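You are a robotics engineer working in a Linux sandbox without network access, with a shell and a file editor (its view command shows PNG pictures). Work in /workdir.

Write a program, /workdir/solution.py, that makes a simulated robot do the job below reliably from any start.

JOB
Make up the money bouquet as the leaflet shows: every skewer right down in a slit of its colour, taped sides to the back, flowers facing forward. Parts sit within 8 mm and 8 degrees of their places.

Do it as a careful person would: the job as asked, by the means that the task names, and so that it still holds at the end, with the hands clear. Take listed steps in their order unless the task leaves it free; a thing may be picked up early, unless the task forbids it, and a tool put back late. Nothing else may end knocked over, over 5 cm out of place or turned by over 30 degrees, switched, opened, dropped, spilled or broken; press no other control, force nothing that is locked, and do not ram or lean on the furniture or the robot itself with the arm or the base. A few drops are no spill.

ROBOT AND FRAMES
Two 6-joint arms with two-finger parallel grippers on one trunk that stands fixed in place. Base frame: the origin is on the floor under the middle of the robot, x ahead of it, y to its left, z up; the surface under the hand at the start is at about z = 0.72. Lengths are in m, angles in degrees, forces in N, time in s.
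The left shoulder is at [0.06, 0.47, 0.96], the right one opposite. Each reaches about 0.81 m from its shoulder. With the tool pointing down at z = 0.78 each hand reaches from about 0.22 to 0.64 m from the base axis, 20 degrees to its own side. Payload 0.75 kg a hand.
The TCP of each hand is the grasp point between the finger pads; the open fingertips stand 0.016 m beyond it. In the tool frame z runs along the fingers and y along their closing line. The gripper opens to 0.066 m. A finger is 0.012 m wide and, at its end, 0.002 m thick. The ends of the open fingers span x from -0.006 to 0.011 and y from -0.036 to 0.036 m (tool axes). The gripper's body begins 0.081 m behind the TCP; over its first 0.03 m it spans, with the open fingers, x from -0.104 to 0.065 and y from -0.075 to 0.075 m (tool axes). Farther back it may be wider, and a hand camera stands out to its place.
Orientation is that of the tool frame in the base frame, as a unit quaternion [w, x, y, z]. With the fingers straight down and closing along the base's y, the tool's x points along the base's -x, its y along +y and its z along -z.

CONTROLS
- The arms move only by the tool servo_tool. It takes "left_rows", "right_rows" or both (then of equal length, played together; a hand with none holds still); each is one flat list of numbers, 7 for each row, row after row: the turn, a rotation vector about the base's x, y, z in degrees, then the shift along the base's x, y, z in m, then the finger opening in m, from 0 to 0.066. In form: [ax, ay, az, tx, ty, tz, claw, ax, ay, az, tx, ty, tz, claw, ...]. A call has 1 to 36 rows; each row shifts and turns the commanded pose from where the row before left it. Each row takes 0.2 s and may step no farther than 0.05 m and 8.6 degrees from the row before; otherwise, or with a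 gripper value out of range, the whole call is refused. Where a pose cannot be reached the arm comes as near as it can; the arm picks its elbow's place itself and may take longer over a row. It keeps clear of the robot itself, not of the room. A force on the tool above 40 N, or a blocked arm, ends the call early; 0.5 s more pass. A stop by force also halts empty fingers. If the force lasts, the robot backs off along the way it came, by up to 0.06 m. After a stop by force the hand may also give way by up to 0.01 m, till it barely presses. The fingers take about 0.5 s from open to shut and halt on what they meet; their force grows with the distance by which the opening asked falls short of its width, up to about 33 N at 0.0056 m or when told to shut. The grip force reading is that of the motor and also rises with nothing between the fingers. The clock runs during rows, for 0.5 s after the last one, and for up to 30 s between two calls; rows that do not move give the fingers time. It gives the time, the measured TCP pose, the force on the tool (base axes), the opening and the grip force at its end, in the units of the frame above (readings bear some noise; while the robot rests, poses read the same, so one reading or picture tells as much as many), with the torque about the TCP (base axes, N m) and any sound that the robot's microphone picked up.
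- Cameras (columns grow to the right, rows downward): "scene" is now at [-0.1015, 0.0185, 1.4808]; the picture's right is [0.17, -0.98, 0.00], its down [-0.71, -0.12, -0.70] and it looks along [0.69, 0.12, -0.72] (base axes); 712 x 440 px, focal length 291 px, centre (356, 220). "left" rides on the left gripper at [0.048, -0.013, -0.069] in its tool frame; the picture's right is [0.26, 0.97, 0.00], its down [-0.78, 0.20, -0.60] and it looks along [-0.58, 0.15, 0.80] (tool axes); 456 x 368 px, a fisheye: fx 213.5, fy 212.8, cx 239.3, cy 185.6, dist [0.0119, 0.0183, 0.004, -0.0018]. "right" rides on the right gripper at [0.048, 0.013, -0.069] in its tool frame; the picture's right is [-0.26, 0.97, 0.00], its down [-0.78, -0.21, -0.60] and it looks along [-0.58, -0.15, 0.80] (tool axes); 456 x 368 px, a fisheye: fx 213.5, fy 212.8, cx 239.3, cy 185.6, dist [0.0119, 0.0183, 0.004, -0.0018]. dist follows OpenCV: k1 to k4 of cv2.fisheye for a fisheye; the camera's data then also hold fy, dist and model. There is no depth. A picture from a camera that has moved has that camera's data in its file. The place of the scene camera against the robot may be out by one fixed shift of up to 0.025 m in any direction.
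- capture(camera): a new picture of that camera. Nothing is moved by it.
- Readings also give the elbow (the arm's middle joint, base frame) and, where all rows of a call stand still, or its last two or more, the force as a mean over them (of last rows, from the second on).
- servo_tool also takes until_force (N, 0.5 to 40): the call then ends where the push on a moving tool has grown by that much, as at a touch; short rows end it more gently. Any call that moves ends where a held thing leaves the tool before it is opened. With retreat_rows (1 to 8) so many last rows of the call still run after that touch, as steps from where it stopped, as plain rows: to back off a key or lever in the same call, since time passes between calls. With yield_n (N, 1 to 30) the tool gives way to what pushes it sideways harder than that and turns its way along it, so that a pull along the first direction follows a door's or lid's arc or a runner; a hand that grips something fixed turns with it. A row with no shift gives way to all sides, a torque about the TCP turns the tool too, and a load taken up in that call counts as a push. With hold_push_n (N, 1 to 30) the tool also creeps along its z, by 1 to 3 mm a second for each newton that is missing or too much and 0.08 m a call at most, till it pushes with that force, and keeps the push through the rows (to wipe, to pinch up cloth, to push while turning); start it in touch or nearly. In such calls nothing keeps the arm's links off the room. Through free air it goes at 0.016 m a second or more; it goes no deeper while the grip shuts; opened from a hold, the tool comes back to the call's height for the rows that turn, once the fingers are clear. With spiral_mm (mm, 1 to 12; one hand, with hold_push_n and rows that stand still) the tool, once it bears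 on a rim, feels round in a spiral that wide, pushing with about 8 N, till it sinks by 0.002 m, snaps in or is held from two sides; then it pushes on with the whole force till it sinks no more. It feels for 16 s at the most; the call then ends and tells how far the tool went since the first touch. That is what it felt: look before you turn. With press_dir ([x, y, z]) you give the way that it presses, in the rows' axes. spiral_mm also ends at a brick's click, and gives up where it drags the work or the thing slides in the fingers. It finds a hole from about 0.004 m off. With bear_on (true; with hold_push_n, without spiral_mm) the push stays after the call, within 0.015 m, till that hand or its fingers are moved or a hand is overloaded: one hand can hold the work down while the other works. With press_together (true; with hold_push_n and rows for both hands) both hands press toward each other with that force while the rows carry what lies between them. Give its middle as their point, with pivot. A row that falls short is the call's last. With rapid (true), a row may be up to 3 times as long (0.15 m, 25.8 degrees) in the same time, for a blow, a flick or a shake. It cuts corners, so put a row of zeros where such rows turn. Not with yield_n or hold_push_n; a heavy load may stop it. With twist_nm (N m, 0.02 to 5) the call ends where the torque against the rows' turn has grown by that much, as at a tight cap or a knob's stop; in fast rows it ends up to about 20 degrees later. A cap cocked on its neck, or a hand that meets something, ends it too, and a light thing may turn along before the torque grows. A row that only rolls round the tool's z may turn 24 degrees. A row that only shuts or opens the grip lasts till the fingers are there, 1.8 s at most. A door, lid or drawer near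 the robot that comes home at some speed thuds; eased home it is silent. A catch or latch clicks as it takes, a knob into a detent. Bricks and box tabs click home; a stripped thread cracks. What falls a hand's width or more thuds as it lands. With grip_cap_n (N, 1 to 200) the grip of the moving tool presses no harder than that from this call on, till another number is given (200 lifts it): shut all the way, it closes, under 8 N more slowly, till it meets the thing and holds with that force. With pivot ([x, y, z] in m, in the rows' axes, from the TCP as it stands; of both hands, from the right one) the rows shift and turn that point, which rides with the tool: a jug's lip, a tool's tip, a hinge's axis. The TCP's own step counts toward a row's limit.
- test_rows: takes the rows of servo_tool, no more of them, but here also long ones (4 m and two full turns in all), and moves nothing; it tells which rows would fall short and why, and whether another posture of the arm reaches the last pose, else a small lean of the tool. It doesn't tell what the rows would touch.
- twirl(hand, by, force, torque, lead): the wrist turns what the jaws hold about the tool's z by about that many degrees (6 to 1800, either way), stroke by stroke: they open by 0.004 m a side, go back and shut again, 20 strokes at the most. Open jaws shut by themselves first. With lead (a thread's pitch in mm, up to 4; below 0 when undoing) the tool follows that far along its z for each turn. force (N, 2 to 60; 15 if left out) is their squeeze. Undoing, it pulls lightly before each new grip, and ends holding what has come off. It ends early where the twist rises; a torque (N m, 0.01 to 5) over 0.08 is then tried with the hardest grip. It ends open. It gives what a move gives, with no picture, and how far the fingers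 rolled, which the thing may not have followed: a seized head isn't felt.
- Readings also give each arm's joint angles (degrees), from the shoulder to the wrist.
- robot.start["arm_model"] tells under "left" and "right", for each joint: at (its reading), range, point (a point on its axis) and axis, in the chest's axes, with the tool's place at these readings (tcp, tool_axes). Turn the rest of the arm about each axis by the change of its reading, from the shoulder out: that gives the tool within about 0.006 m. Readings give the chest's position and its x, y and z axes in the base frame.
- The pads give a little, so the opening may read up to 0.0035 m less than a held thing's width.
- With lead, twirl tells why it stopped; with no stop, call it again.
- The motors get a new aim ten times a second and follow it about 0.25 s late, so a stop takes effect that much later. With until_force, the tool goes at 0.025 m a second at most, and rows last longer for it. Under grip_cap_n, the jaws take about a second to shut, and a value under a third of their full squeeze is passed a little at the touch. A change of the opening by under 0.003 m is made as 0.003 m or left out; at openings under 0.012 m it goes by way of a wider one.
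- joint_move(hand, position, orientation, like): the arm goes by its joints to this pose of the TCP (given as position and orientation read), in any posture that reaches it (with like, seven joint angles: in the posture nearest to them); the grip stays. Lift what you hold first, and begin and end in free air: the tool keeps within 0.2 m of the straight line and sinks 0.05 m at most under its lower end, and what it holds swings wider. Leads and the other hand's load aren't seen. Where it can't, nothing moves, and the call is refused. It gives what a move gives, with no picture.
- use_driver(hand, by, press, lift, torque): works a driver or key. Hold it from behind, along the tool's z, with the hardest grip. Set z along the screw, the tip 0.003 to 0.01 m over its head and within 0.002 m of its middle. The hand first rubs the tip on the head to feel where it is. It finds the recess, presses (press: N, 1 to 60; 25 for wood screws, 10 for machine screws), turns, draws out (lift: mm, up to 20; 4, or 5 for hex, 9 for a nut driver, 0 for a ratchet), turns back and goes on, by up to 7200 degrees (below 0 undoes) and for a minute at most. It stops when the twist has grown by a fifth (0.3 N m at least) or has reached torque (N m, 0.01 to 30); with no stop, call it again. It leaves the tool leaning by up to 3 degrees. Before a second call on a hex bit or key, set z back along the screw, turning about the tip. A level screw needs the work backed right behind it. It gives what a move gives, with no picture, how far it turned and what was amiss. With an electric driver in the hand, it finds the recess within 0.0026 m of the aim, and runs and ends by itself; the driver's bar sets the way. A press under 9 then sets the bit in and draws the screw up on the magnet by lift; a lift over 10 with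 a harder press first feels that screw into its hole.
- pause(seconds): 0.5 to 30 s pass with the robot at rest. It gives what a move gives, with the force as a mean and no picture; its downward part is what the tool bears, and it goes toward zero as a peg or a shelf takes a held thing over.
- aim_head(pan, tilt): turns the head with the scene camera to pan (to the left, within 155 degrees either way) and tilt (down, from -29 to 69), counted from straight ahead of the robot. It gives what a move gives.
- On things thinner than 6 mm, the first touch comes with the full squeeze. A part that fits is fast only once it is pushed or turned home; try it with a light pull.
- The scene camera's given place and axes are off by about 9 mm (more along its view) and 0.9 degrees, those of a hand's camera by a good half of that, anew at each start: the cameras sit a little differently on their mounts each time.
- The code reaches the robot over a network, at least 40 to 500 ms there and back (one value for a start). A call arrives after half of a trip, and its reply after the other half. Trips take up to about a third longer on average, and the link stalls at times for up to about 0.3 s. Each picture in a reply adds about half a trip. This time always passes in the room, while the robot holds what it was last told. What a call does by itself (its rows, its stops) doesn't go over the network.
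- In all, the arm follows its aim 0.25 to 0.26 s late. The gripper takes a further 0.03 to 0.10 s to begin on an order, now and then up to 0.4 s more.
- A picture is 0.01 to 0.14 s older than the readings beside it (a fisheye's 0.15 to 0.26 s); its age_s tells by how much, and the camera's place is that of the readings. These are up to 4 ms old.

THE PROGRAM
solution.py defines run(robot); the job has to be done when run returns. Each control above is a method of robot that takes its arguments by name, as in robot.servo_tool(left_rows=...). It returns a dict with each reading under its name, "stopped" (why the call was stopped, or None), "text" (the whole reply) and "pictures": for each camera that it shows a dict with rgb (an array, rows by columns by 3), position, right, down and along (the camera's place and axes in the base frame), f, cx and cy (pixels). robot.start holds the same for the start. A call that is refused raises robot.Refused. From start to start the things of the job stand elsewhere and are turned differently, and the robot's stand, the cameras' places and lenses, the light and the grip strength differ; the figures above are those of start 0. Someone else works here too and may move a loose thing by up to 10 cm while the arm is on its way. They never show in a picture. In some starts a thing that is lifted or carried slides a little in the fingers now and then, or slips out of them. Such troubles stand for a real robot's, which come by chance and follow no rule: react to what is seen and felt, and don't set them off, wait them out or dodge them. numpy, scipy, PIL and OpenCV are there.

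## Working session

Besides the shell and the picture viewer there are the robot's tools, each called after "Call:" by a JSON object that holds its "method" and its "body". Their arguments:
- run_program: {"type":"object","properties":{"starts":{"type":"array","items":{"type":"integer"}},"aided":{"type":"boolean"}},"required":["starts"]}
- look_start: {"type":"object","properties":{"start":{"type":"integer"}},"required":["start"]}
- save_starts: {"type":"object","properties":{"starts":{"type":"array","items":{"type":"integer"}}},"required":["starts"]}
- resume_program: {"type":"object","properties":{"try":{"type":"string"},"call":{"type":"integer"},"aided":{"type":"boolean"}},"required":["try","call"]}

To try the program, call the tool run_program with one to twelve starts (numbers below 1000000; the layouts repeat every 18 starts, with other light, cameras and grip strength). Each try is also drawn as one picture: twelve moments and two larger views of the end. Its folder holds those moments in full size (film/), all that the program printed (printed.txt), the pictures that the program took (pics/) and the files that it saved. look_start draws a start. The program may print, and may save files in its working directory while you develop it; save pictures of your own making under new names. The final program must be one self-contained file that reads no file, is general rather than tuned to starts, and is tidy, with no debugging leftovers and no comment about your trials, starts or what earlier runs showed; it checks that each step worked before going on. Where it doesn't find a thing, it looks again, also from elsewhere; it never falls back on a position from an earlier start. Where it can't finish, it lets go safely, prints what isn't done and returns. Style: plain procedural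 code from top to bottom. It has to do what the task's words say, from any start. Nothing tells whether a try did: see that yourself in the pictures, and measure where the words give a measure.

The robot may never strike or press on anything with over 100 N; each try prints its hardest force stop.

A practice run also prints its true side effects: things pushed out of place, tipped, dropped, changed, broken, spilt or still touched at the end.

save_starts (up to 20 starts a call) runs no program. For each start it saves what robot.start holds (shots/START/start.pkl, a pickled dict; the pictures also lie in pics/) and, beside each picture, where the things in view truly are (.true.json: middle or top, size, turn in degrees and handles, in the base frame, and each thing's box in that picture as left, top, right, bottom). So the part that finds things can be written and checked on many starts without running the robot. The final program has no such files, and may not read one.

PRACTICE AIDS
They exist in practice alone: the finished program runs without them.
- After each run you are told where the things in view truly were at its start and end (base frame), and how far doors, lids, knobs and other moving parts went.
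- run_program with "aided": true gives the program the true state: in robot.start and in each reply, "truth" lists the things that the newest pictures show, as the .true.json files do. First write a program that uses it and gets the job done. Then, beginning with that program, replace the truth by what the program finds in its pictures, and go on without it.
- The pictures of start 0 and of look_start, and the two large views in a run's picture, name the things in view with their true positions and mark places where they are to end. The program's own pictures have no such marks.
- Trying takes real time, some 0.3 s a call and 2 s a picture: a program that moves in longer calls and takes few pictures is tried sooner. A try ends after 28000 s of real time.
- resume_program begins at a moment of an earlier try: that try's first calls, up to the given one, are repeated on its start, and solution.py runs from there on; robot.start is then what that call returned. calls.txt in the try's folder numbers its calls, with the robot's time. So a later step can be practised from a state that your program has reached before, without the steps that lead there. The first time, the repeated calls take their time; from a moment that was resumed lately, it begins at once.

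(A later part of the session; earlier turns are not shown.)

```bash
cd /workdir; cat src/c_plate.py src/d_room.py
```

```text
# ---------------------------------------------------------------- the marked plate

# The plate's frame has its origin in the yellow slit, x to the back and y to the left.
# Each slit: colour, x and y in mm, lean to the back and lean to the left in degrees.
SLITS = [('pink', 35.4, 0, 14, 0), ('pink', 27.8, 21.1, 12.5, 15.5), ('pink', 27.8, -21.1, 12.5, -15.5),
         ('pink', 20.2, 42.1, 11.5, 30), ('pink', 20.2, -42.1, 11.5, -30),
         ('yellow', 0, 0, 0, 0), ('green', -1.15, 36, 0, 22), ('purple', -1.15, -36, 0, -22),
         ('black', -24.4, -15.95, -19, -8.8), ('blue', -24.3, 11.9, -18, 6),
         ('red', -22.4, 38.85, -17.5, 36), ('orange', -22.4, -38.85, -17.5, -36)]
PAINT = {'pink': (224, 106, 160), 'green': (59, 134, 71), 'yellow': (222, 199, 48), 'purple': (139, 79, 185),
         'red': (212, 54, 52), 'blue': (77, 139, 215), 'black': (59, 56, 59), 'orange': (236, 147, 57),
         'white': (220, 220, 220), 'wrap': (140, 180, 195)}
MARK_HALF = np.array([0.0055, 0.0085])
PLATE_HEIGHT = 0.80


def mark_edges():
    """Points on the straight edges of the marks, with outward normals and the colour step across them."""
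    points, normals, steps = [], [], []
    for colour, x, y, back, left in SLITS:
        side = np.sign(left) if abs(left) > 8 else 0
        spots = [(sx * MARK_HALF[0], v, sx, 0) for sx in (-1, 1) for v in np.linspace(-0.0055, 0.0055, 5)
                 if side * v < 1e-4 and not (sx < 0 and colour == 'blue' and v > 0.001)]
        spots += [(u, sy * MARK_HALF[1], 0, sy) for sy in (-1, 1) for u in (-0.0025, 0, 0.0025) if side * sy <= 0]
        for u, v, nx, ny in spots:
            points.append((x / 1000 + u, y / 1000 + v, 0))
            normals.append((nx, ny, 0))
            steps.append(np.log((np.array(PAINT[colour]) + 15) / 235))
    return np.array(points), np.array(normals, float), np.array(steps)


EDGE_POINTS, EDGE_NORMALS, EDGE_STEPS = mark_edges()


def level_grid(half_x, half_y, cell):
    """Points of a level plane, laid out as a map with the back at the top."""
    x, y = np.meshgrid(np.arange(half_x, -half_x - 1e-9, -cell), np.arange(half_y, -half_y - 1e-9, -cell), indexing='ij')
    return np.stack([x, y, 0 * x], -1)


def plate_drawing(cell):
    G = level_grid(0.046, 0.062, cell)
    image = np.empty(G.shape, np.float32)
    image[:] = PAINT['wrap']
    image[((G[..., 0] - 0.004) / 0.042) ** 4 + (G[..., 1] / 0.056) ** 4 < 1] = PAINT['white']
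    for colour, x, y, _, left in SLITS:
        d = G[..., :2] - (x / 1000, y / 1000)
        image[np.all(abs(d) < MARK_HALF, -1)] = PAINT[colour]
        image[np.all(abs(d - (0, left * 1.3e-4)) < (0.003, 0.005 + abs(left) * 6e-5), -1)] = 55
    return image


def colour_contrast(image):
    return np.dstack([image[..., 0] - image[..., 1], image[..., 1] - image[..., 2], 0.5 * image.mean(2)])


def match_plate(pic, plate, reach, cell=0.001, scales=(0.84, 0.92, 1, 1.09, 1.18), yaws=range(-12, 13, 4)):
    """Search the picture for the plate within reach of a guess; gives the match's quality and the plate's frame."""
    drawing = colour_contrast(cv2.GaussianBlur(plate_drawing(cell), (0, 0), 1.2))
    G, eye, best = level_grid(0.046 + reach, 0.062 + reach, cell), pic['camera'][:3, 3], (-1, plate)
    for scale, yaw in product(scales, yaws):
        guess = frame(plate[:3, :3] @ spin(2, yaw), eye + (plate[:3, 3] - eye) * scale)
        view = colour_contrast(sample(pic['image'], project(pic, apply(guess, G))))
        _, quality, _, (col, row) = cv2.minMaxLoc(cv2.matchTemplate(view, drawing, cv2.TM_CCOEFF_NORMED))
        if quality > best[0]:
            best = quality, guess @ frame(p=(reach - row * cell, reach - col * cell, 0))
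    return best


def find_edges(pic, camera, reach):
    """Look across each mark edge, up to reach pixels; gives edge pixels, their normals and which were found."""
    at = project(pic, EDGE_POINTS, camera)
    along = unit(project(pic, EDGE_POINTS + 0.001 * np.cross(UP, EDGE_NORMALS), camera) - at)
    across = along[:, ::-1] * (1, -1)
    across *= np.sign(((project(pic, EDGE_POINTS + 0.001 * EDGE_NORMALS, camera) - at) * across).sum(1))[:, None]
    s = np.arange(-reach - 2, reach + 2.1, 0.5)
    profile = sample(pic['image'], at[:, None] + s[:, None] * across[:, None])
    step = np.log((profile[:, :-8] + 15) / (profile[:, 8:] + 15))
    score = (step * unit(EDGE_STEPS)[:, None]).sum(2)
    alike = score / (norm(step) + 1e-6)
    outside = profile[:, 8:] / (profile[:, 8:].mean(2, keepdims=True) + 1)
    white = np.median(outside[:, -1], 0)
    score = np.where((alike > 0.93) & (norm(outside - white) < 0.2), score / norm(EDGE_STEPS)[:, None], 0)
    best, index = (score * (1 - 0.3 * (s[4:-4] / reach) ** 2)).argmax(1), np.arange(len(at))
    window = best[:, None] + np.arange(9)
    rise = np.maximum(np.diff((profile[index[:, None], window] * -EDGE_STEPS[:, None]).sum(2), axis=1), 0) ** 2
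    offset = (rise * (s[window[:, 1:]] - 0.25)).sum(1) / (rise.sum(1) + 1e-9)
    return at + offset[:, None] * across, across, (score[index, best] > 0.4) & (score[index, best] < 1.8)


def fit_plate(pic, camera, doubt, reaches):
    """Refine the camera's pose in the plate's frame on the marks' edges.

    doubt is the guess's spread in radians and metres. Gives the pose, what the picture alone tells
    about it (an information matrix) and the number of edges that agree.
    """
    prior, x = np.diag(np.repeat(1 / np.array(doubt) ** 2, 3)), np.zeros(6)
    for reach in reaches:
        pixels, across, found = find_edges(pic, camera @ nudge(x), reach)
        for _ in range(4):
            miss = [((project(pic, EDGE_POINTS, camera @ nudge(x + d)) - pixels) * across).sum(1)
                    for d in np.vstack([np.zeros(6), 1e-5 * np.eye(6)])]
            J, miss = (np.array(miss[1:]) - miss[0]).T / 1e-5, miss[0]
            spread = 0.15 * reach + 0.05
            weight = found / (1 + (miss / spread) ** 2) / spread ** 2
            information = J.T @ (J * weight[:, None])
            x -= np.linalg.solve(information + prior, J.T @ (miss * weight) + prior @ x)
    return camera @ nudge(x), information, int((found & (abs(miss) < 0.5)).sum())


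def tool_pose(hand, motors):
    return forward(hand, motors + W['offset'][hand])


def camera_in_tool(hand):
    return W['mount'][hand] @ nudge(W['mount_error'][hand])


def note_view(hand, motors, camera, information):
    """Keep a measured camera pose (in the plate's frame) for the calibration."""
    spread = np.linalg.inv(information + 1e-3 * np.eye(6)) * 2 + np.diag(np.repeat([0.004, 0.0003], 3) ** 2)
    W['views'].append((hand, motors, camera, np.linalg.cholesky(np.linalg.inv(spread)).T))


def calibrate():
    """Fit each arm's joint offsets and camera mount, and the plate's place, to all views of the plate."""
    def unpack(x):
        for i, hand in enumerate(HANDS):
            W['offset'][hand], W['mount_error'][hand] = x[12 * i:12 * i + 6], x[12 * i + 6:12 * i + 12]
        W['plate'] = frame(turn(2, x[27]), x[24:27])

    def misfit(x):
        unpack(x)
        parts = [(x - expected) / spread]
        for hand, (motors, seen, weights) in views.items():
            R, tcp = links(hand, motors + W['offset'][hand])[:2]
            tools = np.tile(np.eye(4), (len(R), 1, 1))
            tools[:, :3, :3], tools[:, :3, 3] = R, tcp
            D = seen @ inverse(W['plate']) @ tools @ camera_in_tool(hand)
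            parts.append(np.einsum('nij,nj->ni', weights, np.c_[rotvec(D[:, :3, :3]), D[:, :3, 3]]).ravel())
        return np.concatenate(parts)

    views = {}
    for hand in HANDS:
        own = [(motors, inverse(camera), weights) for h, motors, camera, weights in W['views'] if h == hand]
        if own:
            views[hand] = [np.array(column) for column in zip(*own)]
    plate = W['plate']
    start = np.r_[np.concatenate([np.r_[W['offset'][h], W['mount_error'][h]] for h in HANDS]),
                  plate[:3, 3], np.arctan2(plate[1, 0], plate[0, 0])]
    expected = np.r_[np.zeros(24), plate[:2, 3], PLATE_HEIGHT, start[27]]
    spread = np.r_[np.tile(np.repeat([0.04, 0.006, 0.0035], [6, 3, 3]), 2), 0.05, 0.05, 0.01, 0.1]
    fit = least_squares(misfit, start, x_scale=0.01, loss='soft_l1', f_scale=2, max_nfev=15)
    unpack(fit.x)
    return fit


# ---------------------------------------------------------------- what stands in the way

# A part's frame has its origin at the skewer's point, z up the skewer and x towards the taped side.
# Each kind: its slit's colour, then length, start of the body, the body's width and its thickness.
KINDS = {'note': ('pink', 0.246, 0.094, 0.065, 0.004), 'wafers': ('yellow', 0.189, 0.09, 0.05, 0.015),
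         'crackers': ('green', 0.167, 0.09, 0.05, 0.015), 'sweet': ('purple', 0.185, 0.09, 0.036, 0.015),
         'owl': ('black', 0.145, 0.06, 0.031, 0.004), 'greeting': ('blue', 0.132, 0.074, 0.058, 0.004),
         'red daisy': ('red', 0.12, 0.08, 0.04, 0.016), 'orange daisy': ('orange', 0.12, 0.08, 0.04, 0.016)}
PACKETS = ('wafers', 'crackers', 'sweet')
STICK_HALF = np.array([0.0012, 0.003])
SLIT_DEPTH, RACK_DEPTH = 0.033, 0.029
TABLE_DROP, RACK_DROP = 0.078, 0.044
WRAP_RIM = np.array([(160, 0, 204), (152, 41, 194), (143, 83, 179), (138, 138, 174), (129, 168, 168), (105, 182, 137),
                     (81, 196, 107), (66, 208, 92), (50, 192, 79), (22, 167, 56), (0, 161, 50), (-19, 147, 46),
                     (-34, 125, 37), (-47, 82, 20), (-57, 50, 16), (-59, 0, 12)]) / 1000


def wrap_points():
    """The wrap's paper, which runs from the plate's edge out to its rim."""
    rim = np.array([np.interp(np.linspace(0, 15, 91), range(16), column) for column in WRAP_RIM.T]).T
    way = unit(rim * (1, 0.75, 0))
    edge = way / (((way[:, :1] / 0.042) ** 4 + (way[:, 1:2] / 0.057) ** 4) ** 0.25) + (0.004, 0, 0)
    half = np.concatenate([np.linspace(a, b, int(norm(b - a) / 0.005) + 2) for a, b in zip(edge, rim)])
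    return np.vstack([half, half * (1, -1, 1)])


WRAP = cKDTree(wrap_points())


def box(T, low, high):
    return T @ frame(p=np.add(low, high) / 2), np.subtract(high, low) / 2


def part_boxes(kind, T):
    _, length, body, width, thickness = KINDS[kind]
    return [box(T, (*-STICK_HALF, 0), (*STICK_HALF, body)),
            box(T, (STICK_HALF[0] - thickness, -width / 2, body), (STICK_HALF[0], width / 2, length))]


def part_balls(kind, T):
    """Balls (x, y, z, radius) that fill a part."""
    _, length, body, width, thickness = KINDS[kind]
    r = thickness / 2 + 0.002
    balls = [(0, 0, z, 0.003) for z in np.arange(0.003, body, 0.014)]
    balls += [(STICK_HALF[0] - thickness / 2, y, z, r) for y in np.linspace(r - width / 2, width / 2 - r, int(width / 0.02) + 2)
              for z in np.linspace(body + r, length - r, int((length - body) / 0.02) + 2)]
    return np.c_[apply(T, np.array(balls)[:, :3]), np.array(balls)[:, 3]]


def hand_balls(hand, claw):
    """Balls that fill the gripper, in the tool's frame."""
    balls = []
    for z, low, high, r in ((15, -3, 10, 2.2), (8, -5.5, 11.5, 3.4), (0, -8, 13, 4.8), (-10, -12.5, 16, 7),
                            (-21, -17, 19, 9), (-33, -23, 23, 12), (-49, -29, 32, 16), (-68, -24, 24, 16)):
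        balls += [(x, side * (claw * 500 + r), z, r) for side in (-1, 1)
                  for x in np.linspace(low + r, high - r, 3 if z > -30 else 2)]
    balls += [(x, y, -88, 15) for x in (-9, 9) for y in np.linspace(-63, 63, 6)]
    balls += [(54, -13 * SIDE[hand], -80, 16), (34, -13 * SIDE[hand], -86, 11), (-55, 0, -122, 15), (0, 0, -122, 37),
              (0, 0, -158, 37)] + [(x, y, -117, 20) for x in (-84, -103) for y in (-6, 6)]
    return np.array(balls) / 1000


def arm_balls(hand, q, claw, load=None):
    """Centres and radii of the balls that fill an arm, and what it holds, at each of some postures."""
    R, tcp, wrist, elbow, crook = links(hand, np.atleast_2d(q))
    balls = hand_balls(hand, claw) if load is None else np.vstack([hand_balls(hand, claw), load])
    arm = [wrist + (elbow - wrist) * t for t in np.linspace(0, 1, 7)]
    arm += [crook + (shoulder(hand) - crook) * t for t in (0, 0.2, 0.4)]
    centres = np.concatenate([np.stack(arm, 1), balls[:, :3] @ R.transpose(0, 2, 1) + tcp[:, None]], 1)
    return centres, np.r_[0.045, np.full(5, 0.042), np.full(4, 0.05), balls[:, 3]]


def add_part(kind, pose, sunk):
    W['parts'].append({'kind': kind, 'pose': pose, 'sunk': sunk, 'hand': None, 'slit': None, 'tried': []})


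def forget(part):
    W['last_seen'][part['kind']] = apply(pose_of(part), (0, 0, 0.09))
    W['parts'] = [other for other in W['parts'] if other is not part]


def lose(part):
    """Note that a part has left the fingers: it stays in the slit that it stood in, or else it has fallen."""
    hand = part['hand']
    part.update(pose=pose_of(part), hand=None)
    if not part['sunk']:
        forget(part)
    let_go(hand, part['grasp']['claw'], 0.03 * bool(part['sunk']))
    raise Trouble('it has slipped out of the fingers')


def held(hand):
    return next((part for part in W['parts'] if part['hand'] == hand), None)


def pose_of(part):
    return tool(part['hand']) @ part['hold'] if part['hand'] else part['pose']


def load_of(hand):
    part = held(hand)
    return part and part_balls(part['kind'], part['hold'])


def furniture():
    """Boxes for the robot's deck and posts, the table, the foot in its cradle, and all that is behind and beside."""
    plate, base = W['plate'], np.eye(4)
    boxes = [box(base, (-1, -1, 0), (0.17, 1, 0.83)), box(base, (-0.3, -0.15, 0), (0.03, 0.15, 1.7)),
             box(plate, (-1, -2, -1), (1, 2, -TABLE_DROP)), box(plate, (-0.04, -0.06, -0.1), (0.048, 0.06, 0)),
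             box(plate, (-0.07, -0.094, -0.1), (0.07, 0.094, -0.02)), box(plate, (0.245, -0.26, -0.1), (1, 2, 0.42))]
    boxes += [box(frame(p=shoulder(hand)), (-0.06, -0.06, -0.2), (0.06, 0.06, 0)) for hand in HANDS]
    return boxes + W['racks']


def surroundings(hand=None, without=None, extra=()):
    """The obstacles: the furniture, the parts but for one and, for a hand, the other arm with what it holds.

    Unless a part is left out, the other arm also keeps the place where it is about to go.
    """
    boxes = furniture() + list(extra)
    for part in W['parts']:
        if part is not without and (not part['hand'] or hand and part['hand'] != hand):
            boxes += part_boxes(part['kind'], pose_of(part))
    if not hand:
        return obstacles(boxes, None, True)
    other = OTHER[hand]
    postures = [joints(other)] + W['bound_for'][other] * (without is None)
    centres, radii = arm_balls(other, postures, W['reply'][other + '_opening'])
    return obstacles(boxes, (centres.reshape(-1, 3), np.tile(radii, len(postures))), True)


def obstacles(boxes, arm=None, wrap=False):
    frames = np.array([inverse(T)[:3] for T, _ in boxes]).transpose(1, 0, 2).reshape(-1, 4)
    return np.float32(frames.T), np.float32([half for _, half in boxes]).T.ravel(), arm, wrap


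def distance(points, scene):
    """How far points are from the nearest obstacle (at least as far as 0.1 m is told as 0.1 m)."""
    frames, halves, arm, wrap = scene
    flat = np.float32(points).reshape(-1, 3)
    outside = np.maximum(abs(flat @ frames[:3] + frames[3]) - halves, 0) ** 2
    d = np.minimum(np.sqrt(outside.reshape(len(flat), 3, -1).sum(1).min(1)), 0.1)
    if wrap:
        d = np.minimum(d, WRAP.query(apply(inverse(W['plate']), flat), distance_upper_bound=0.075)[0])
    if arm is not None:
        d = np.minimum(d, (cdist(flat, arm[0]) - arm[1]).min(1))
    return d.reshape(np.shape(points)[:-1])


def clearance(hand, q, scene, claw, load=None):
    centres, radii = arm_balls(hand, q, claw, load)
    return (distance(centres, scene) - radii).min(1)


def hand_clearance(hand, poses, scene, claw):
    balls = hand_balls(hand, claw)
    return (distance(np.array([apply(T, balls[:, :3]) for T in poses]), scene) - balls[:, 3]).min()


# ---------------------------------------------------------------- finding a way

JOINT_REACH = np.array([0.55, 0.55, 0.45, 0.18, 0.25, 0.12])


def find_path(hand, goal, margin, slope):
    """Postures that lead to the goal, gaining a margin from all obstacles at this slope; None if no way is found."""
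    start, scene, claw, load = joints(hand), surroundings(hand), W['reply'][hand + '_opening'], load_of(hand)
    at_ends = clearance(hand, [start, goal], scene, claw, load)

    def free(q):
        room = np.minimum(*[c + slope * np.maximum(norm((q - end) * JOINT_REACH) - 0.01, 0) - 0.002
                            for c, end in zip(at_ends, (start, goal))])
        return clearance(hand, q, scene, claw, load) > np.minimum(room, margin)

    def passable(a, b):
        q = np.linspace(a, b, int(norm((b - a) * JOINT_REACH) / 0.012) + 3)
        return free(q[2::5]).all() and free(q).all()

    nodes = [start, goal]
    for q in (start, goal):
        T = forward(hand, q)
        for step in (0.06 * UP, 0.15 * UP, -0.06 * T[:3, 2], (-0.06, 0, 0.03), (-0.1, 0, 0.12), 0.1 * (UP - T[:3, 2])):
            nodes.append(posture(hand, shifted(T, step), np.sign(q[4])))
    nodes, known = [q for q in nodes if q is not None], {}
    for spread in (0.12, 0.25, 0.4, 0.6):
        extra = start + (goal - start) * RANDOM.random((120, 1)) + RANDOM.normal(size=(120, 6)) * spread * (1, 1, 1, 1.5, 1.5, 1.5)
        extra = extra[in_range(hand, extra) & (links(hand, extra)[1][:, 0] > 0.15)]
        nodes += list(extra[free(extra)][:45]) if len(extra) else []
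        Q = np.array(nodes)
        cost = norm((Q[:, None] - Q) * JOINT_REACH) + 0.03
        for (i, j), good in known.items():
            cost[i, j] = cost[j, i] = cost[i, j] * good
        for _ in range(120):
            before = dijkstra(cost, indices=1, return_predecessors=True)[1]
            if before[0] < 0:
                break
            way = [0]
            while way[-1] != 1:
                way.append(before[way[-1]])
            for i, j in zip(way, way[1:]):
                if (i, j) not in known:
                    known[i, j] = passable(Q[i], Q[j])
                if not known[i, j]:
                    cost[i, j] = cost[j, i] = 0
                    break
            else:
                return list(Q[way])
    return None


def run_path(hand, path):
    """Follow a path by rows, but go by the joints where the wrist is nearly straight."""
    stops = []
    for a, b in zip(path, path[1:]):
        bend_a, bend_b = a[4] - W['offset'][hand][4], b[4] - W['offset'][hand][4]
        if bend_a * bend_b < 0 or abs(bend_a) < 0.7 * LEAST_BEND:
            enter, leave = (np.array([-1, 1]) * np.sign(bend_b) * LEAST_BEND - bend_a) / (bend_b - bend_a)
            if not follow(hand, stops + [a + (b - a) * max(enter, 0)], learn=0):
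                return False
            for share in np.linspace(max(enter, 0), leave, int(abs(b - a).max() * (leave - max(enter, 0)) / 0.8) + 2)[1:]:
                if not by_joints(hand, a + (b - a) * share):
                    return False
            stops = []
        stops += [b, b]
    return follow(hand, stops[:-1])


def step_aside(hand):
    """Go to some nearby posture with more room, from which another way may be found."""
    start, scene, claw, load = joints(hand), surroundings(hand), W['reply'][hand + '_opening'], load_of(hand)
    options = start + RANDOM.normal(size=(300, 6)) * (0.2, 0.2, 0.2, 0.6, 0.4, 0.6)
    options = options[in_range(hand, options) & (options[:, 4] * start[4] > 0) & (links(hand, options)[1][:, 0] > 0.22)]
    for q in options[np.argsort(-np.minimum(clearance(hand, options, scene, claw, load), 0.06))][:4] if len(options) else ():
        path = find_path(hand, q, 0.02, 0.15)
        if path:
            run_path(hand, path)
            return


def travel(hand, goal):
    """Take the arm to a posture round the obstacles."""
    margins = ((0.032, 0.35), (0.025, 0.2), (0.018, 0.2), (0.015, 0.15), (0.012, 0.1))[0 if held(hand) else 1:]
    for attempt in range(3):
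        for margin, slope in margins[attempt:]:
            path = find_path(hand, goal, margin, slope)
            if path:
                if run_path(hand, path) and abs(joints(hand) - goal).max() < 0.1:
                    return
                break
        step_aside(hand)
    raise Trouble('no free way for the %s arm' % hand)
```

```bash
cd /workdir; cat src/e_route.py src/f_look.py
```

```text
# ---------------------------------------------------------------- choosing grasps

def stick_grasps(kind):
    """Ways to pinch a skewer's edges. Each has the tool's pose in the part's frame and the opening to come with."""
    found, own_body = [], obstacles(part_boxes(kind, np.eye(4))[1:])
    for count, height in enumerate(np.arange(KINDS[kind][2] - 0.012, 0.015, -0.0025)):
        for heading, pitch, roll in product((0, 180), range(-60, 61, 5), (0, 180)):
            front = heading == roll == 0 and 15 <= pitch <= 50 and height > 0.04 and (count < 10 or count % 2)
            G = frame(aimed(heading, pitch, roll), (0, 0, height)) @ frame(p=(0, 0, -0.008))
            if (front or pitch % 20 == count % 4 == 0) and hand_clearance('left', [G], own_body, 0.006) > 0.002:
                found.append({'G': G, 'claw': 0.022, 'style': 'front' if front else 'edge', 'height': height})
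    return found


def face_grasps(kind):
    """Ways to pinch a body's faces."""
    _, length, body, width, thickness = KINDS[kind]
    found, rim = [], 0.033 if kind in PACKETS else 0.02
    for height in np.linspace(length - rim, body + rim, int((length - body - 2 * rim + 0.04) / 0.045) + 1):
        for angle, roll in product(range(-30, 211, 15), (0, 180)):
            R = aimed(90, angle, roll)
            if abs(R[2, 2]) < 0.75 or height > length - 0.04:
                spot = STICK_HALF[0] - thickness / 2, -R[1, 2] * max(width / 2 - rim, 0), height
                found.append({'G': frame(R, spot) @ frame(p=(0, 0, -0.005)), 'claw': thickness + 0.022, 'style': 'face',
                              'height': height})
    return found


def rim_grasps():
    """Ways to take a daisy across its head, from its face or from its back."""
    found = []
    for heading, askew, pitch, roll in product((0, 180), range(-45, 46, 15), range(-48, 49, 16), (0, 180)):
        G = frame(spin(0, askew) @ aimed(heading, pitch, roll), (-0.003 if heading else -0.012, 0, 0.1))
        found.append({'G': G @ frame(p=(-0.0035, 0, -0.0095)), 'claw': 0.058, 'style': 'rim', 'height': 0.1})
    return found


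def grasps(kind):
    return stick_grasps(kind) + face_grasps(kind) + (rim_grasps() if 'daisy' in kind else [])


def tip_grasps(kind):
    """Ways to pinch, with the very fingertips, a skewer that lies flat on something."""
    found = []
    for height, heading, pitch, roll in product(np.arange(0.015, KINDS[kind][2] - 0.02, 0.008), (0, 180), range(-50, 51, 10), (0, 180)):
        R = aimed(heading, pitch, roll)
        corner = max([(x, 0, 0.016) for x in (-0.003, 0.01)], key=lambda end: (R @ end)[0] * np.sign(R[0, 2]))
        G = frame(R, np.array([STICK_HALF[0] * np.sign(R[0, 2]), 0, height]) - R @ corner)
        found.append({'G': G, 'claw': 0.022, 'style': 'tips', 'height': height})
    return found


def backed(T, by):
    return T @ frame(p=(0, 0, -by))


def raised(T, by):
    return T @ frame(p=(0, 0, by))


def strain(hand, q):
    """How awkward a posture is: near the end of a joint's range, stretched, or with a nearly straight wrist."""
    motor = q - W['offset'][hand]
    slack = np.r_[motor - JOINT_LOW, JOINT_HIGH - motor, abs(motor[4]) - LEAST_BEND]
    return np.maximum(0.2 - slack, 0).sum() * 3 + max(0.8 - q[2], 0)


def manage(hand, poses, scene, claw, least):
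    """The arm's best way through some tool poses: a cost and the first posture, or None."""
    ways = []
    for bend in (1, -1):
        path = []
        for T in poses:
            path.append(posture(hand, T, bend))
            if path[-1] is None:
                break
        if path[-1] is not None and abs(np.diff(path, axis=0)).max(initial=0) < 1:
            room = clearance(hand, path, scene, claw).min()
            if room > least:
                ways.append((max(strain(hand, q) for q in path) + 0.002 / (room - least + 0.002), path[0]))
    return min(ways, key=first, default=None)


def first(entry):
    return entry[0]


def slit_frame(slit):
    _, x, y, back, left = SLITS[slit]
    return W['plate'] @ frame(spin(1, back) @ spin(0, -left), (x / 1000, y / 1000, 0))


def before_slit(slit):
    """Where a part waits before it goes to its slit."""
    return shifted(raised(slit_frame(slit), 0.03), W['plate'][:3, 0] * -0.02)


def loose(kind, grasp):
    """The opening at which the fingers just let go."""
    return {'face': KINDS[kind][4] + 0.009, 'rim': 0.048}.get(grasp['style'], 0.014)


# A skewer that is held near its point finds its slit far more surely than one held by the body.
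STYLE_COST = {'front': 0, 'edge': 0.6, 'tips': 3, 'face': 3, 'rim': 3.5}


def way_in(part, slit, hand, grasp, scene):
    """Cost, waiting posture and the depth to which this grasp can put the part into the slit; or None."""
    S, G, claw = slit_frame(slit), grasp['G'], loose(part['kind'], grasp)
    room = 0.001 if grasp.get('real') else 0.004
    for depth in (0.035, 0.031, 0.027, 0.023, 0.02, 0.017)[:6 if grasp.get('real') else 5]:
        low = raised(S, -depth) @ G
        if hand_clearance(hand, [low, backed(low, 0.012), backed(low, 0.025)], scene, claw) > room:
            way = manage(hand, [before_slit(slit) @ G, S @ G, low, backed(low, 0.05)], scene, claw - 0.008, room - 0.003)
            return way and (way[0] + 35 * (0.035 - depth) + 5 * grasp['height'] + STYLE_COST[grasp['style']], way[1], depth)
    return None


def ways_in(part, slit):
    """Cost, hand and grasp of the ways to put a part into a slit, best first."""
    if W.get('ways_in', [None])[0] != slit:
        scene = surroundings(without=part)
        ways = [(way_in(part, slit, hand, grasp, scene), hand, grasp) for hand, grasp in product(HANDS, W['grasps'][part['kind']])]
        W['ways_in'] = slit, sorted([(way[0], hand, grasp) for way, hand, grasp in ways if way], key=first)
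    return W['ways_in'][1]


def first_move(part):
    """The move once a part is taken: down its own slit, out of the rack along the skewer, else straight up."""
    if part['slit'] is not None:
        return part['pose'][:3, 2] * (part['sunk'] - SLIT_DEPTH - 0.002)
    return part['pose'][:3, 2] * (part['sunk'] + 0.018) if part['sunk'] else UP * 0.045


def way_to(part, hand, grasp, scene):
    """Cost and first posture of coming up to a standing or lying part by a grasp; or None."""
    T = shifted(part['pose'] @ grasp['G'], UP * 0.007 * (grasp['style'] == 'tips'))
    if hand_clearance(hand, [T, backed(T, 0.025)], scene, grasp['claw']) < 0.001:
        return None
    return manage(hand, [backed(T, 0.055), backed(T, 0.025), T, shifted(T, first_move(part))], scene, grasp['claw'], 0.001)


def ways_to(part):
    scene, ways = surroundings(without=part), []
    for hand, grasp in product(HANDS, W['grasps'][part['kind']] + ([] if part['sunk'] else tip_grasps(part['kind']))):
        way = way_to(part, hand, grasp, scene)
        if way:
            failed = sum(gap_between(grasp, tried) < 0.02 for tried in part['tried'])
            ways.append((way[0] + 0.5 * failed + (grasp['style'] == 'tips') * (2 - abs(grasp['G'][0, 2])), hand, grasp))
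    return sorted(ways, key=first)


def gap_between(a, b):
    return norm(gap(a['G'], b['G']) * np.repeat([0.04, 1], 3))


def hands_apart(giver, gives, takes):
    """The least gap between the hands while one grasp gives way to another."""
    gaps = []
    for out, come in ((0, 0), (0, 0.03), (0, 0.06), (0.03, 0), (0.06, 0)):
        a, b = hand_balls(giver, gives['claw']), hand_balls(OTHER[giver], takes['claw'])
        d = cdist(apply(backed(gives['G'], out), a[:, :3]), apply(backed(takes['G'], come), b[:, :3]))
        gaps.append((d - a[:, 3:] - b[:, 3]).min())
    return min(gaps)


def meeting(part, giver, gives, takes, tries=250):
    """A place over the table to pass a part on: a cost, the part's pose, the giver's and the taker's posture."""
    taker, scene, best = OTHER[giver], surroundings(without=part), None
    balls, middle = part_balls(part['kind'], np.eye(4)), frame(p=(0, 0, -KINDS[part['kind']][1] / 2))
    for attempt in range(tries):
        if best and attempt % 2:
            H = best[1] @ nudge(RANDOM.normal(size=6) * np.repeat([0.15, 0.015], 3))
        else:
            hand, G = (giver, gives['G']) if attempt % 4 else (taker, takes['G'])
            R = aimed(-SIDE[hand] * RANDOM.uniform(0, 90), RANDOM.uniform(-10, 80), RANDOM.uniform(-180, 180)) @ G[:3, :3].T
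            H = frame(R, RANDOM.uniform((0.27, -0.15, 0.87), (0.5, 0.15, 1.08))) @ middle
        give, take = H @ gives['G'], H @ takes['G']
        a = manage(giver, [give, backed(give, 0.06)], scene, gives['claw'], 0.02)
        b = a and manage(taker, [backed(take, 0.06), take], scene, takes['claw'], 0.02)
        if not b or (distance(apply(H, balls[:, :3]), scene) - balls[:, 3]).min() < 0.025:
            continue
        centre = apply(inverse(W['plate']) @ H, -middle[:3, 3])
        cost = a[0] + b[0] + 3 * max(centre[2] - 0.1, 0) + 5 * max(-0.13 - centre[0], 0) + 0.2 * (1 - H[2, 2])
        if best is None or cost < best[0]:
            arms = [arm_balls(hand, q, 0.04) for hand, q in ((giver, a[1]), (taker, posture(taker, take, np.sign(b[1][4]))))]
            gaps = cdist(arms[0][0][0], arms[1][0][0]) - arms[0][1][:, None] - arms[1][1]
            if min(gaps[:10].min(), gaps[:, :10].min()) > 0.03:
                best = cost, H, a[1], b[1]
    return best


PASS_COST = 0.8


def onward(part, slit, hand, grasp, ins, twice):
    """The cheapest way from a grasp into the slit: its cost, and the grasps by which the part is passed on."""
    way = way_in(part, slit, hand, grasp, surroundings(without=part))
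    options = [(way[0], [])] if way else []
    for cost, takes in [(cost, takes) for cost, h, takes in ins if h != hand][:20]:
        apart = hands_apart(hand, grasp, takes)
        if apart > 0.007:
            options.append((cost + PASS_COST + 0.002 / apart, [takes]))
    own = [(cost, takes) for cost, h, takes in ins if h == hand][:4]
    if twice and own and min(options, key=first, default=[9])[0] > own[0][0] + 2 * PASS_COST:
        for between in W['grasps'][part['kind']][::3]:
            there = hands_apart(hand, grasp, between)
            for cost, takes in own if there > 0.01 else ():
                back = hands_apart(OTHER[hand], between, takes)
                if back > 0.01:
                    options.append((cost + 2 * PASS_COST + 0.004 / there + 0.004 / back, [between, takes]))
    return sorted(options, key=first)


def workable(part, hand, chain):
    """Whether there is a place for each passing on in a chain of grasps."""
    for gives, takes in zip(chain, chain[1:]):
        if not meeting(part, hand, gives, takes, 100):
            return False
        hand = OTHER[hand]
    return True


def best_pick(part, slit, ins):
    """The cost, hand and grasp with which to pick a part up for a slit; or None."""
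    outs, options = ways_to(part), []
    for twice, count in ((False, 60), (True, 3)):
        for hand in HANDS:
            for cost, _, grasp in [way for way in outs if way[1] == hand][:count]:
                options += [(cost + more, hand, [grasp] + chain) for more, chain in onward(part, slit, hand, grasp, ins, twice)[:3]]
    return next(((cost, hand, chain) for cost, hand, chain in sorted(options, key=first)[:15] if workable(part, hand, chain)), None)


# ---------------------------------------------------------------- looking

def around(centre, near, far, count=350):
    """Places for a camera round a point, mostly above it."""
    ways = unit(RANDOM.normal(size=(count, 3)) + (-0.4, 0, 0.5))
    return centre + ways * RANDOM.uniform(near, far, (count, 1))


def in_sight(hand, q, targets, scene):
    """Which of the targets the hand's camera sees at posture q."""
    camera = forward(hand, q) @ camera_in_tool(hand)
    ways, far = unit(targets - camera[:3, 3]), norm(targets - camera[:3, 3])
    steps = np.minimum(np.arange(0.022, far.max(), 0.006), far[:, None] - 0.012)
    line = camera[:3, 3] + ways[:, None] * steps[..., None]
    fingers = hand_balls(hand, W['reply'][hand + '_opening'])[:42]
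    own = cdist(line[:, :20].reshape(-1, 3), apply(forward(hand, q), fingers[:, :3])) - fingers[:, 3]
    return ((distance(line, scene).min(1) > 0.003) & (own.reshape(len(line), -1).min(1) > 0.001)
            & (ways @ camera[:3, 2] > 0.7))


def viewpoints(hand, targets, eyes, rate, sight, room=0.02):
    """Postures, best first, from which the hand's camera sees the targets; rate(q, eye) gives their cost."""
    centre, mount, options = targets.mean(0), camera_in_tool(hand)[:3, 3], []
    for eye in np.repeat(eyes, 3, 0):
        x, y, z = unit(centre - eye)
        R = aimed(np.degrees(np.arctan2(y, x)), -np.degrees(np.arcsin(z)), RANDOM.uniform(-180, 180))
        R = R @ spin(1, RANDOM.uniform(-5, 20))
        for bend in (1, -1):
            q = posture(hand, frame(R, eye - R @ mount), bend)
            if q is not None:
                options.append((rate(q, eye) + strain(hand, q), q))
    options, scene, seen = sorted(options, key=first), surroundings(hand), []
    for cost, q in options:
        if len(seen) >= 12 or seen and cost > min(seen, key=first)[0]:
            break
        if clearance(hand, q, scene, W['reply'][hand + '_opening'])[0] > room:
            share = in_sight(hand, q, targets, sight).mean()
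            if share > 0.45:
                seen.append((cost + 3 * (1 - share), q))
    return [q for _, q in sorted(seen, key=first)]


def look(hand, targets, eyes, rate, sight=None, room=0.02):
    """Go to a good viewpoint and take a picture; None if there is none."""
    for q in viewpoints(hand, targets, eyes, rate, sight or surroundings(hand), room)[:2]:
        try:
            travel(hand, q)
        except Trouble:
            continue
        play(hand, [])
        return picture(hand)
    return None


def effort(hand, q):
    return norm((q - joints(hand)) * JOINT_REACH)


def park(hand):
    """Take a hand out of the other's way."""
    place = np.array([0.3, 0.46 * SIDE[hand], 1.13])
    if norm(tool(hand)[:3, 3] - place) > 0.06:
        options = [posture(hand, frame(aimed(-heading * SIDE[hand], pitch, roll), place), bend) for heading, pitch, roll, bend
                   in product((-30, 0, 30, 60), (0, 30, 60), range(-180, 180, 45), (1, -1))]
        travel(hand, min((q for q in options if q is not None), key=lambda q: effort(hand, q) + strain(hand, q)))


def plate_targets():
    return apply(W['plate'], [(x, y, 0.004) for x in (-0.025, 0, 0.03) for y in (-0.04, 0, 0.04)])


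def sight_plate(pic, reach=0.0):
    """Measure a hand camera's pose against the plate, searching within reach first; None if it is not seen well."""
    plate, doubt, reaches = W['plate'], (0.01, 0.002), (4, 3, 2, 1.5)
    if reach:
        quality, plate = match_plate(pic, plate, reach)
        if quality < 0.4:
            return None
        doubt, reaches = (0.1, 0.02), (8, 6, 4, 3, 2, 1.5, 1.5)
    camera, information, count = fit_plate(pic, inverse(plate) @ pic['camera'], doubt, reaches)
    return (camera, information, count) if count > (70 if reach else 30) else None


def learn_from(pic, sighting):
    note_view(pic['name'], pic['motors'], *sighting[:2])
    spots = [(0.016, y, 0) for y in (-0.02, 0, 0.02)] + [(x, y, 0) for x in (-0.012, 0) for y in (-0.018, 0.018)]
    white = np.median(sample(pic['image'], project(pic, spots, sighting[0])), 0)
    if white.max() < 245:
        W['whites'][pic['name']].append(white / white.mean())


def find_plate():
    """A first guess of the plate's place, from the head's camera."""
    for pan, tilt in ((0, 48), (-25, 45), (25, 45), (0, 30)):
        take_reply(W['robot'].aim_head(pan=pan, tilt=tilt))
        play('left', [], rest=2)
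        quality, plate = match_plate(picture('scene'), frame(p=(0.5, 0, PLATE_HEIGHT)), 0.35, 0.002, (1,), range(-20, 21, 5))
        if quality > 0.6:
            return plate
    raise Trouble('the wrapped foot is not in sight')


def unexplored(height):
    """Boxes for the table's sides, as long as it is not known what stands there."""
    return [box(W['plate'], (-0.25, -1, -0.1), (0.3, 1, height))] + [
        box(W['plate'], (-0.22, y, -0.1), (0.3, y + 0.8, 0.18)) for y in (-0.97, 0.17)]


def learn_the_arms():
    """View the plate from many postures, first from safely high, and calibrate the arms on it; gives the pictures."""
    pictures = []
    for height, near, far, count in ((0.24, 0.3, 0.42, 2), (-0.01, 0.13, 0.3, 7)):
        for hand in HANDS:
            park(OTHER[hand])
            for _ in range(count):
                W['racks'] = []
                sight, W['racks'] = surroundings(hand), unexplored(height)
                done = np.array([joints(hand)] + [motors for h, motors, _, _ in W['views'] if h == hand])
                eyes = around(W['plate'][:3, 3], near, far)
                pic = look(hand, plate_targets(), eyes[unit(eyes - W['plate'][:3, 3])[:, 2] > 0.5],
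                           lambda q, eye: 3 * norm(eye - W['plate'][:3, 3]) - 0.4 * norm((done - q) * (2, 2, 2, 1, 1, 1)).min(),
                           sight, 0.03)
                sighting = pic and sight_plate(pic, 0.12 if len(done) < 3 else 0.04)
                if sighting:
                    learn_from(pic, sighting)
                    calibrate()
                    pictures.append(pic)
    if min(sum(view[0] == hand for view in W['views']) for hand in HANDS) < 4:
        raise Trouble('the plate could not be seen well enough')
    return pictures


def survey_pictures():
    """Pictures of both sides of the table, from the front, from between the racks and from above."""
    pictures, zones = [], W['racks']
    for hand in HANDS[::-1]:
        park(OTHER[hand])
        side = np.array([1, SIDE[hand], 1])
        targets = apply(W['plate'], [side * (x, 0.26, z) for x in (-0.14, -0.05, 0.05) for z in (-0.03, 0.05)])
        for wish in ((-0.2, 0.02, 0.08), (-0.1, 0.05, 0.14), (-0.25, 0.14, 0.16), (-0.22, 0.33, 0.3), (-0.02, 0.46, 0.28)):
            wish, W['racks'] = apply(W['plate'], side * wish), []
            sight, W['racks'] = surroundings(hand), zones
            pictures.append(look(hand, targets, wish + RANDOM.normal(size=(300, 3)) * 0.05,
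                                 lambda q, eye: 10 * norm(eye - wish) + 0.3 * effort(hand, q), sight))
    return [pic for pic in pictures if pic]
```

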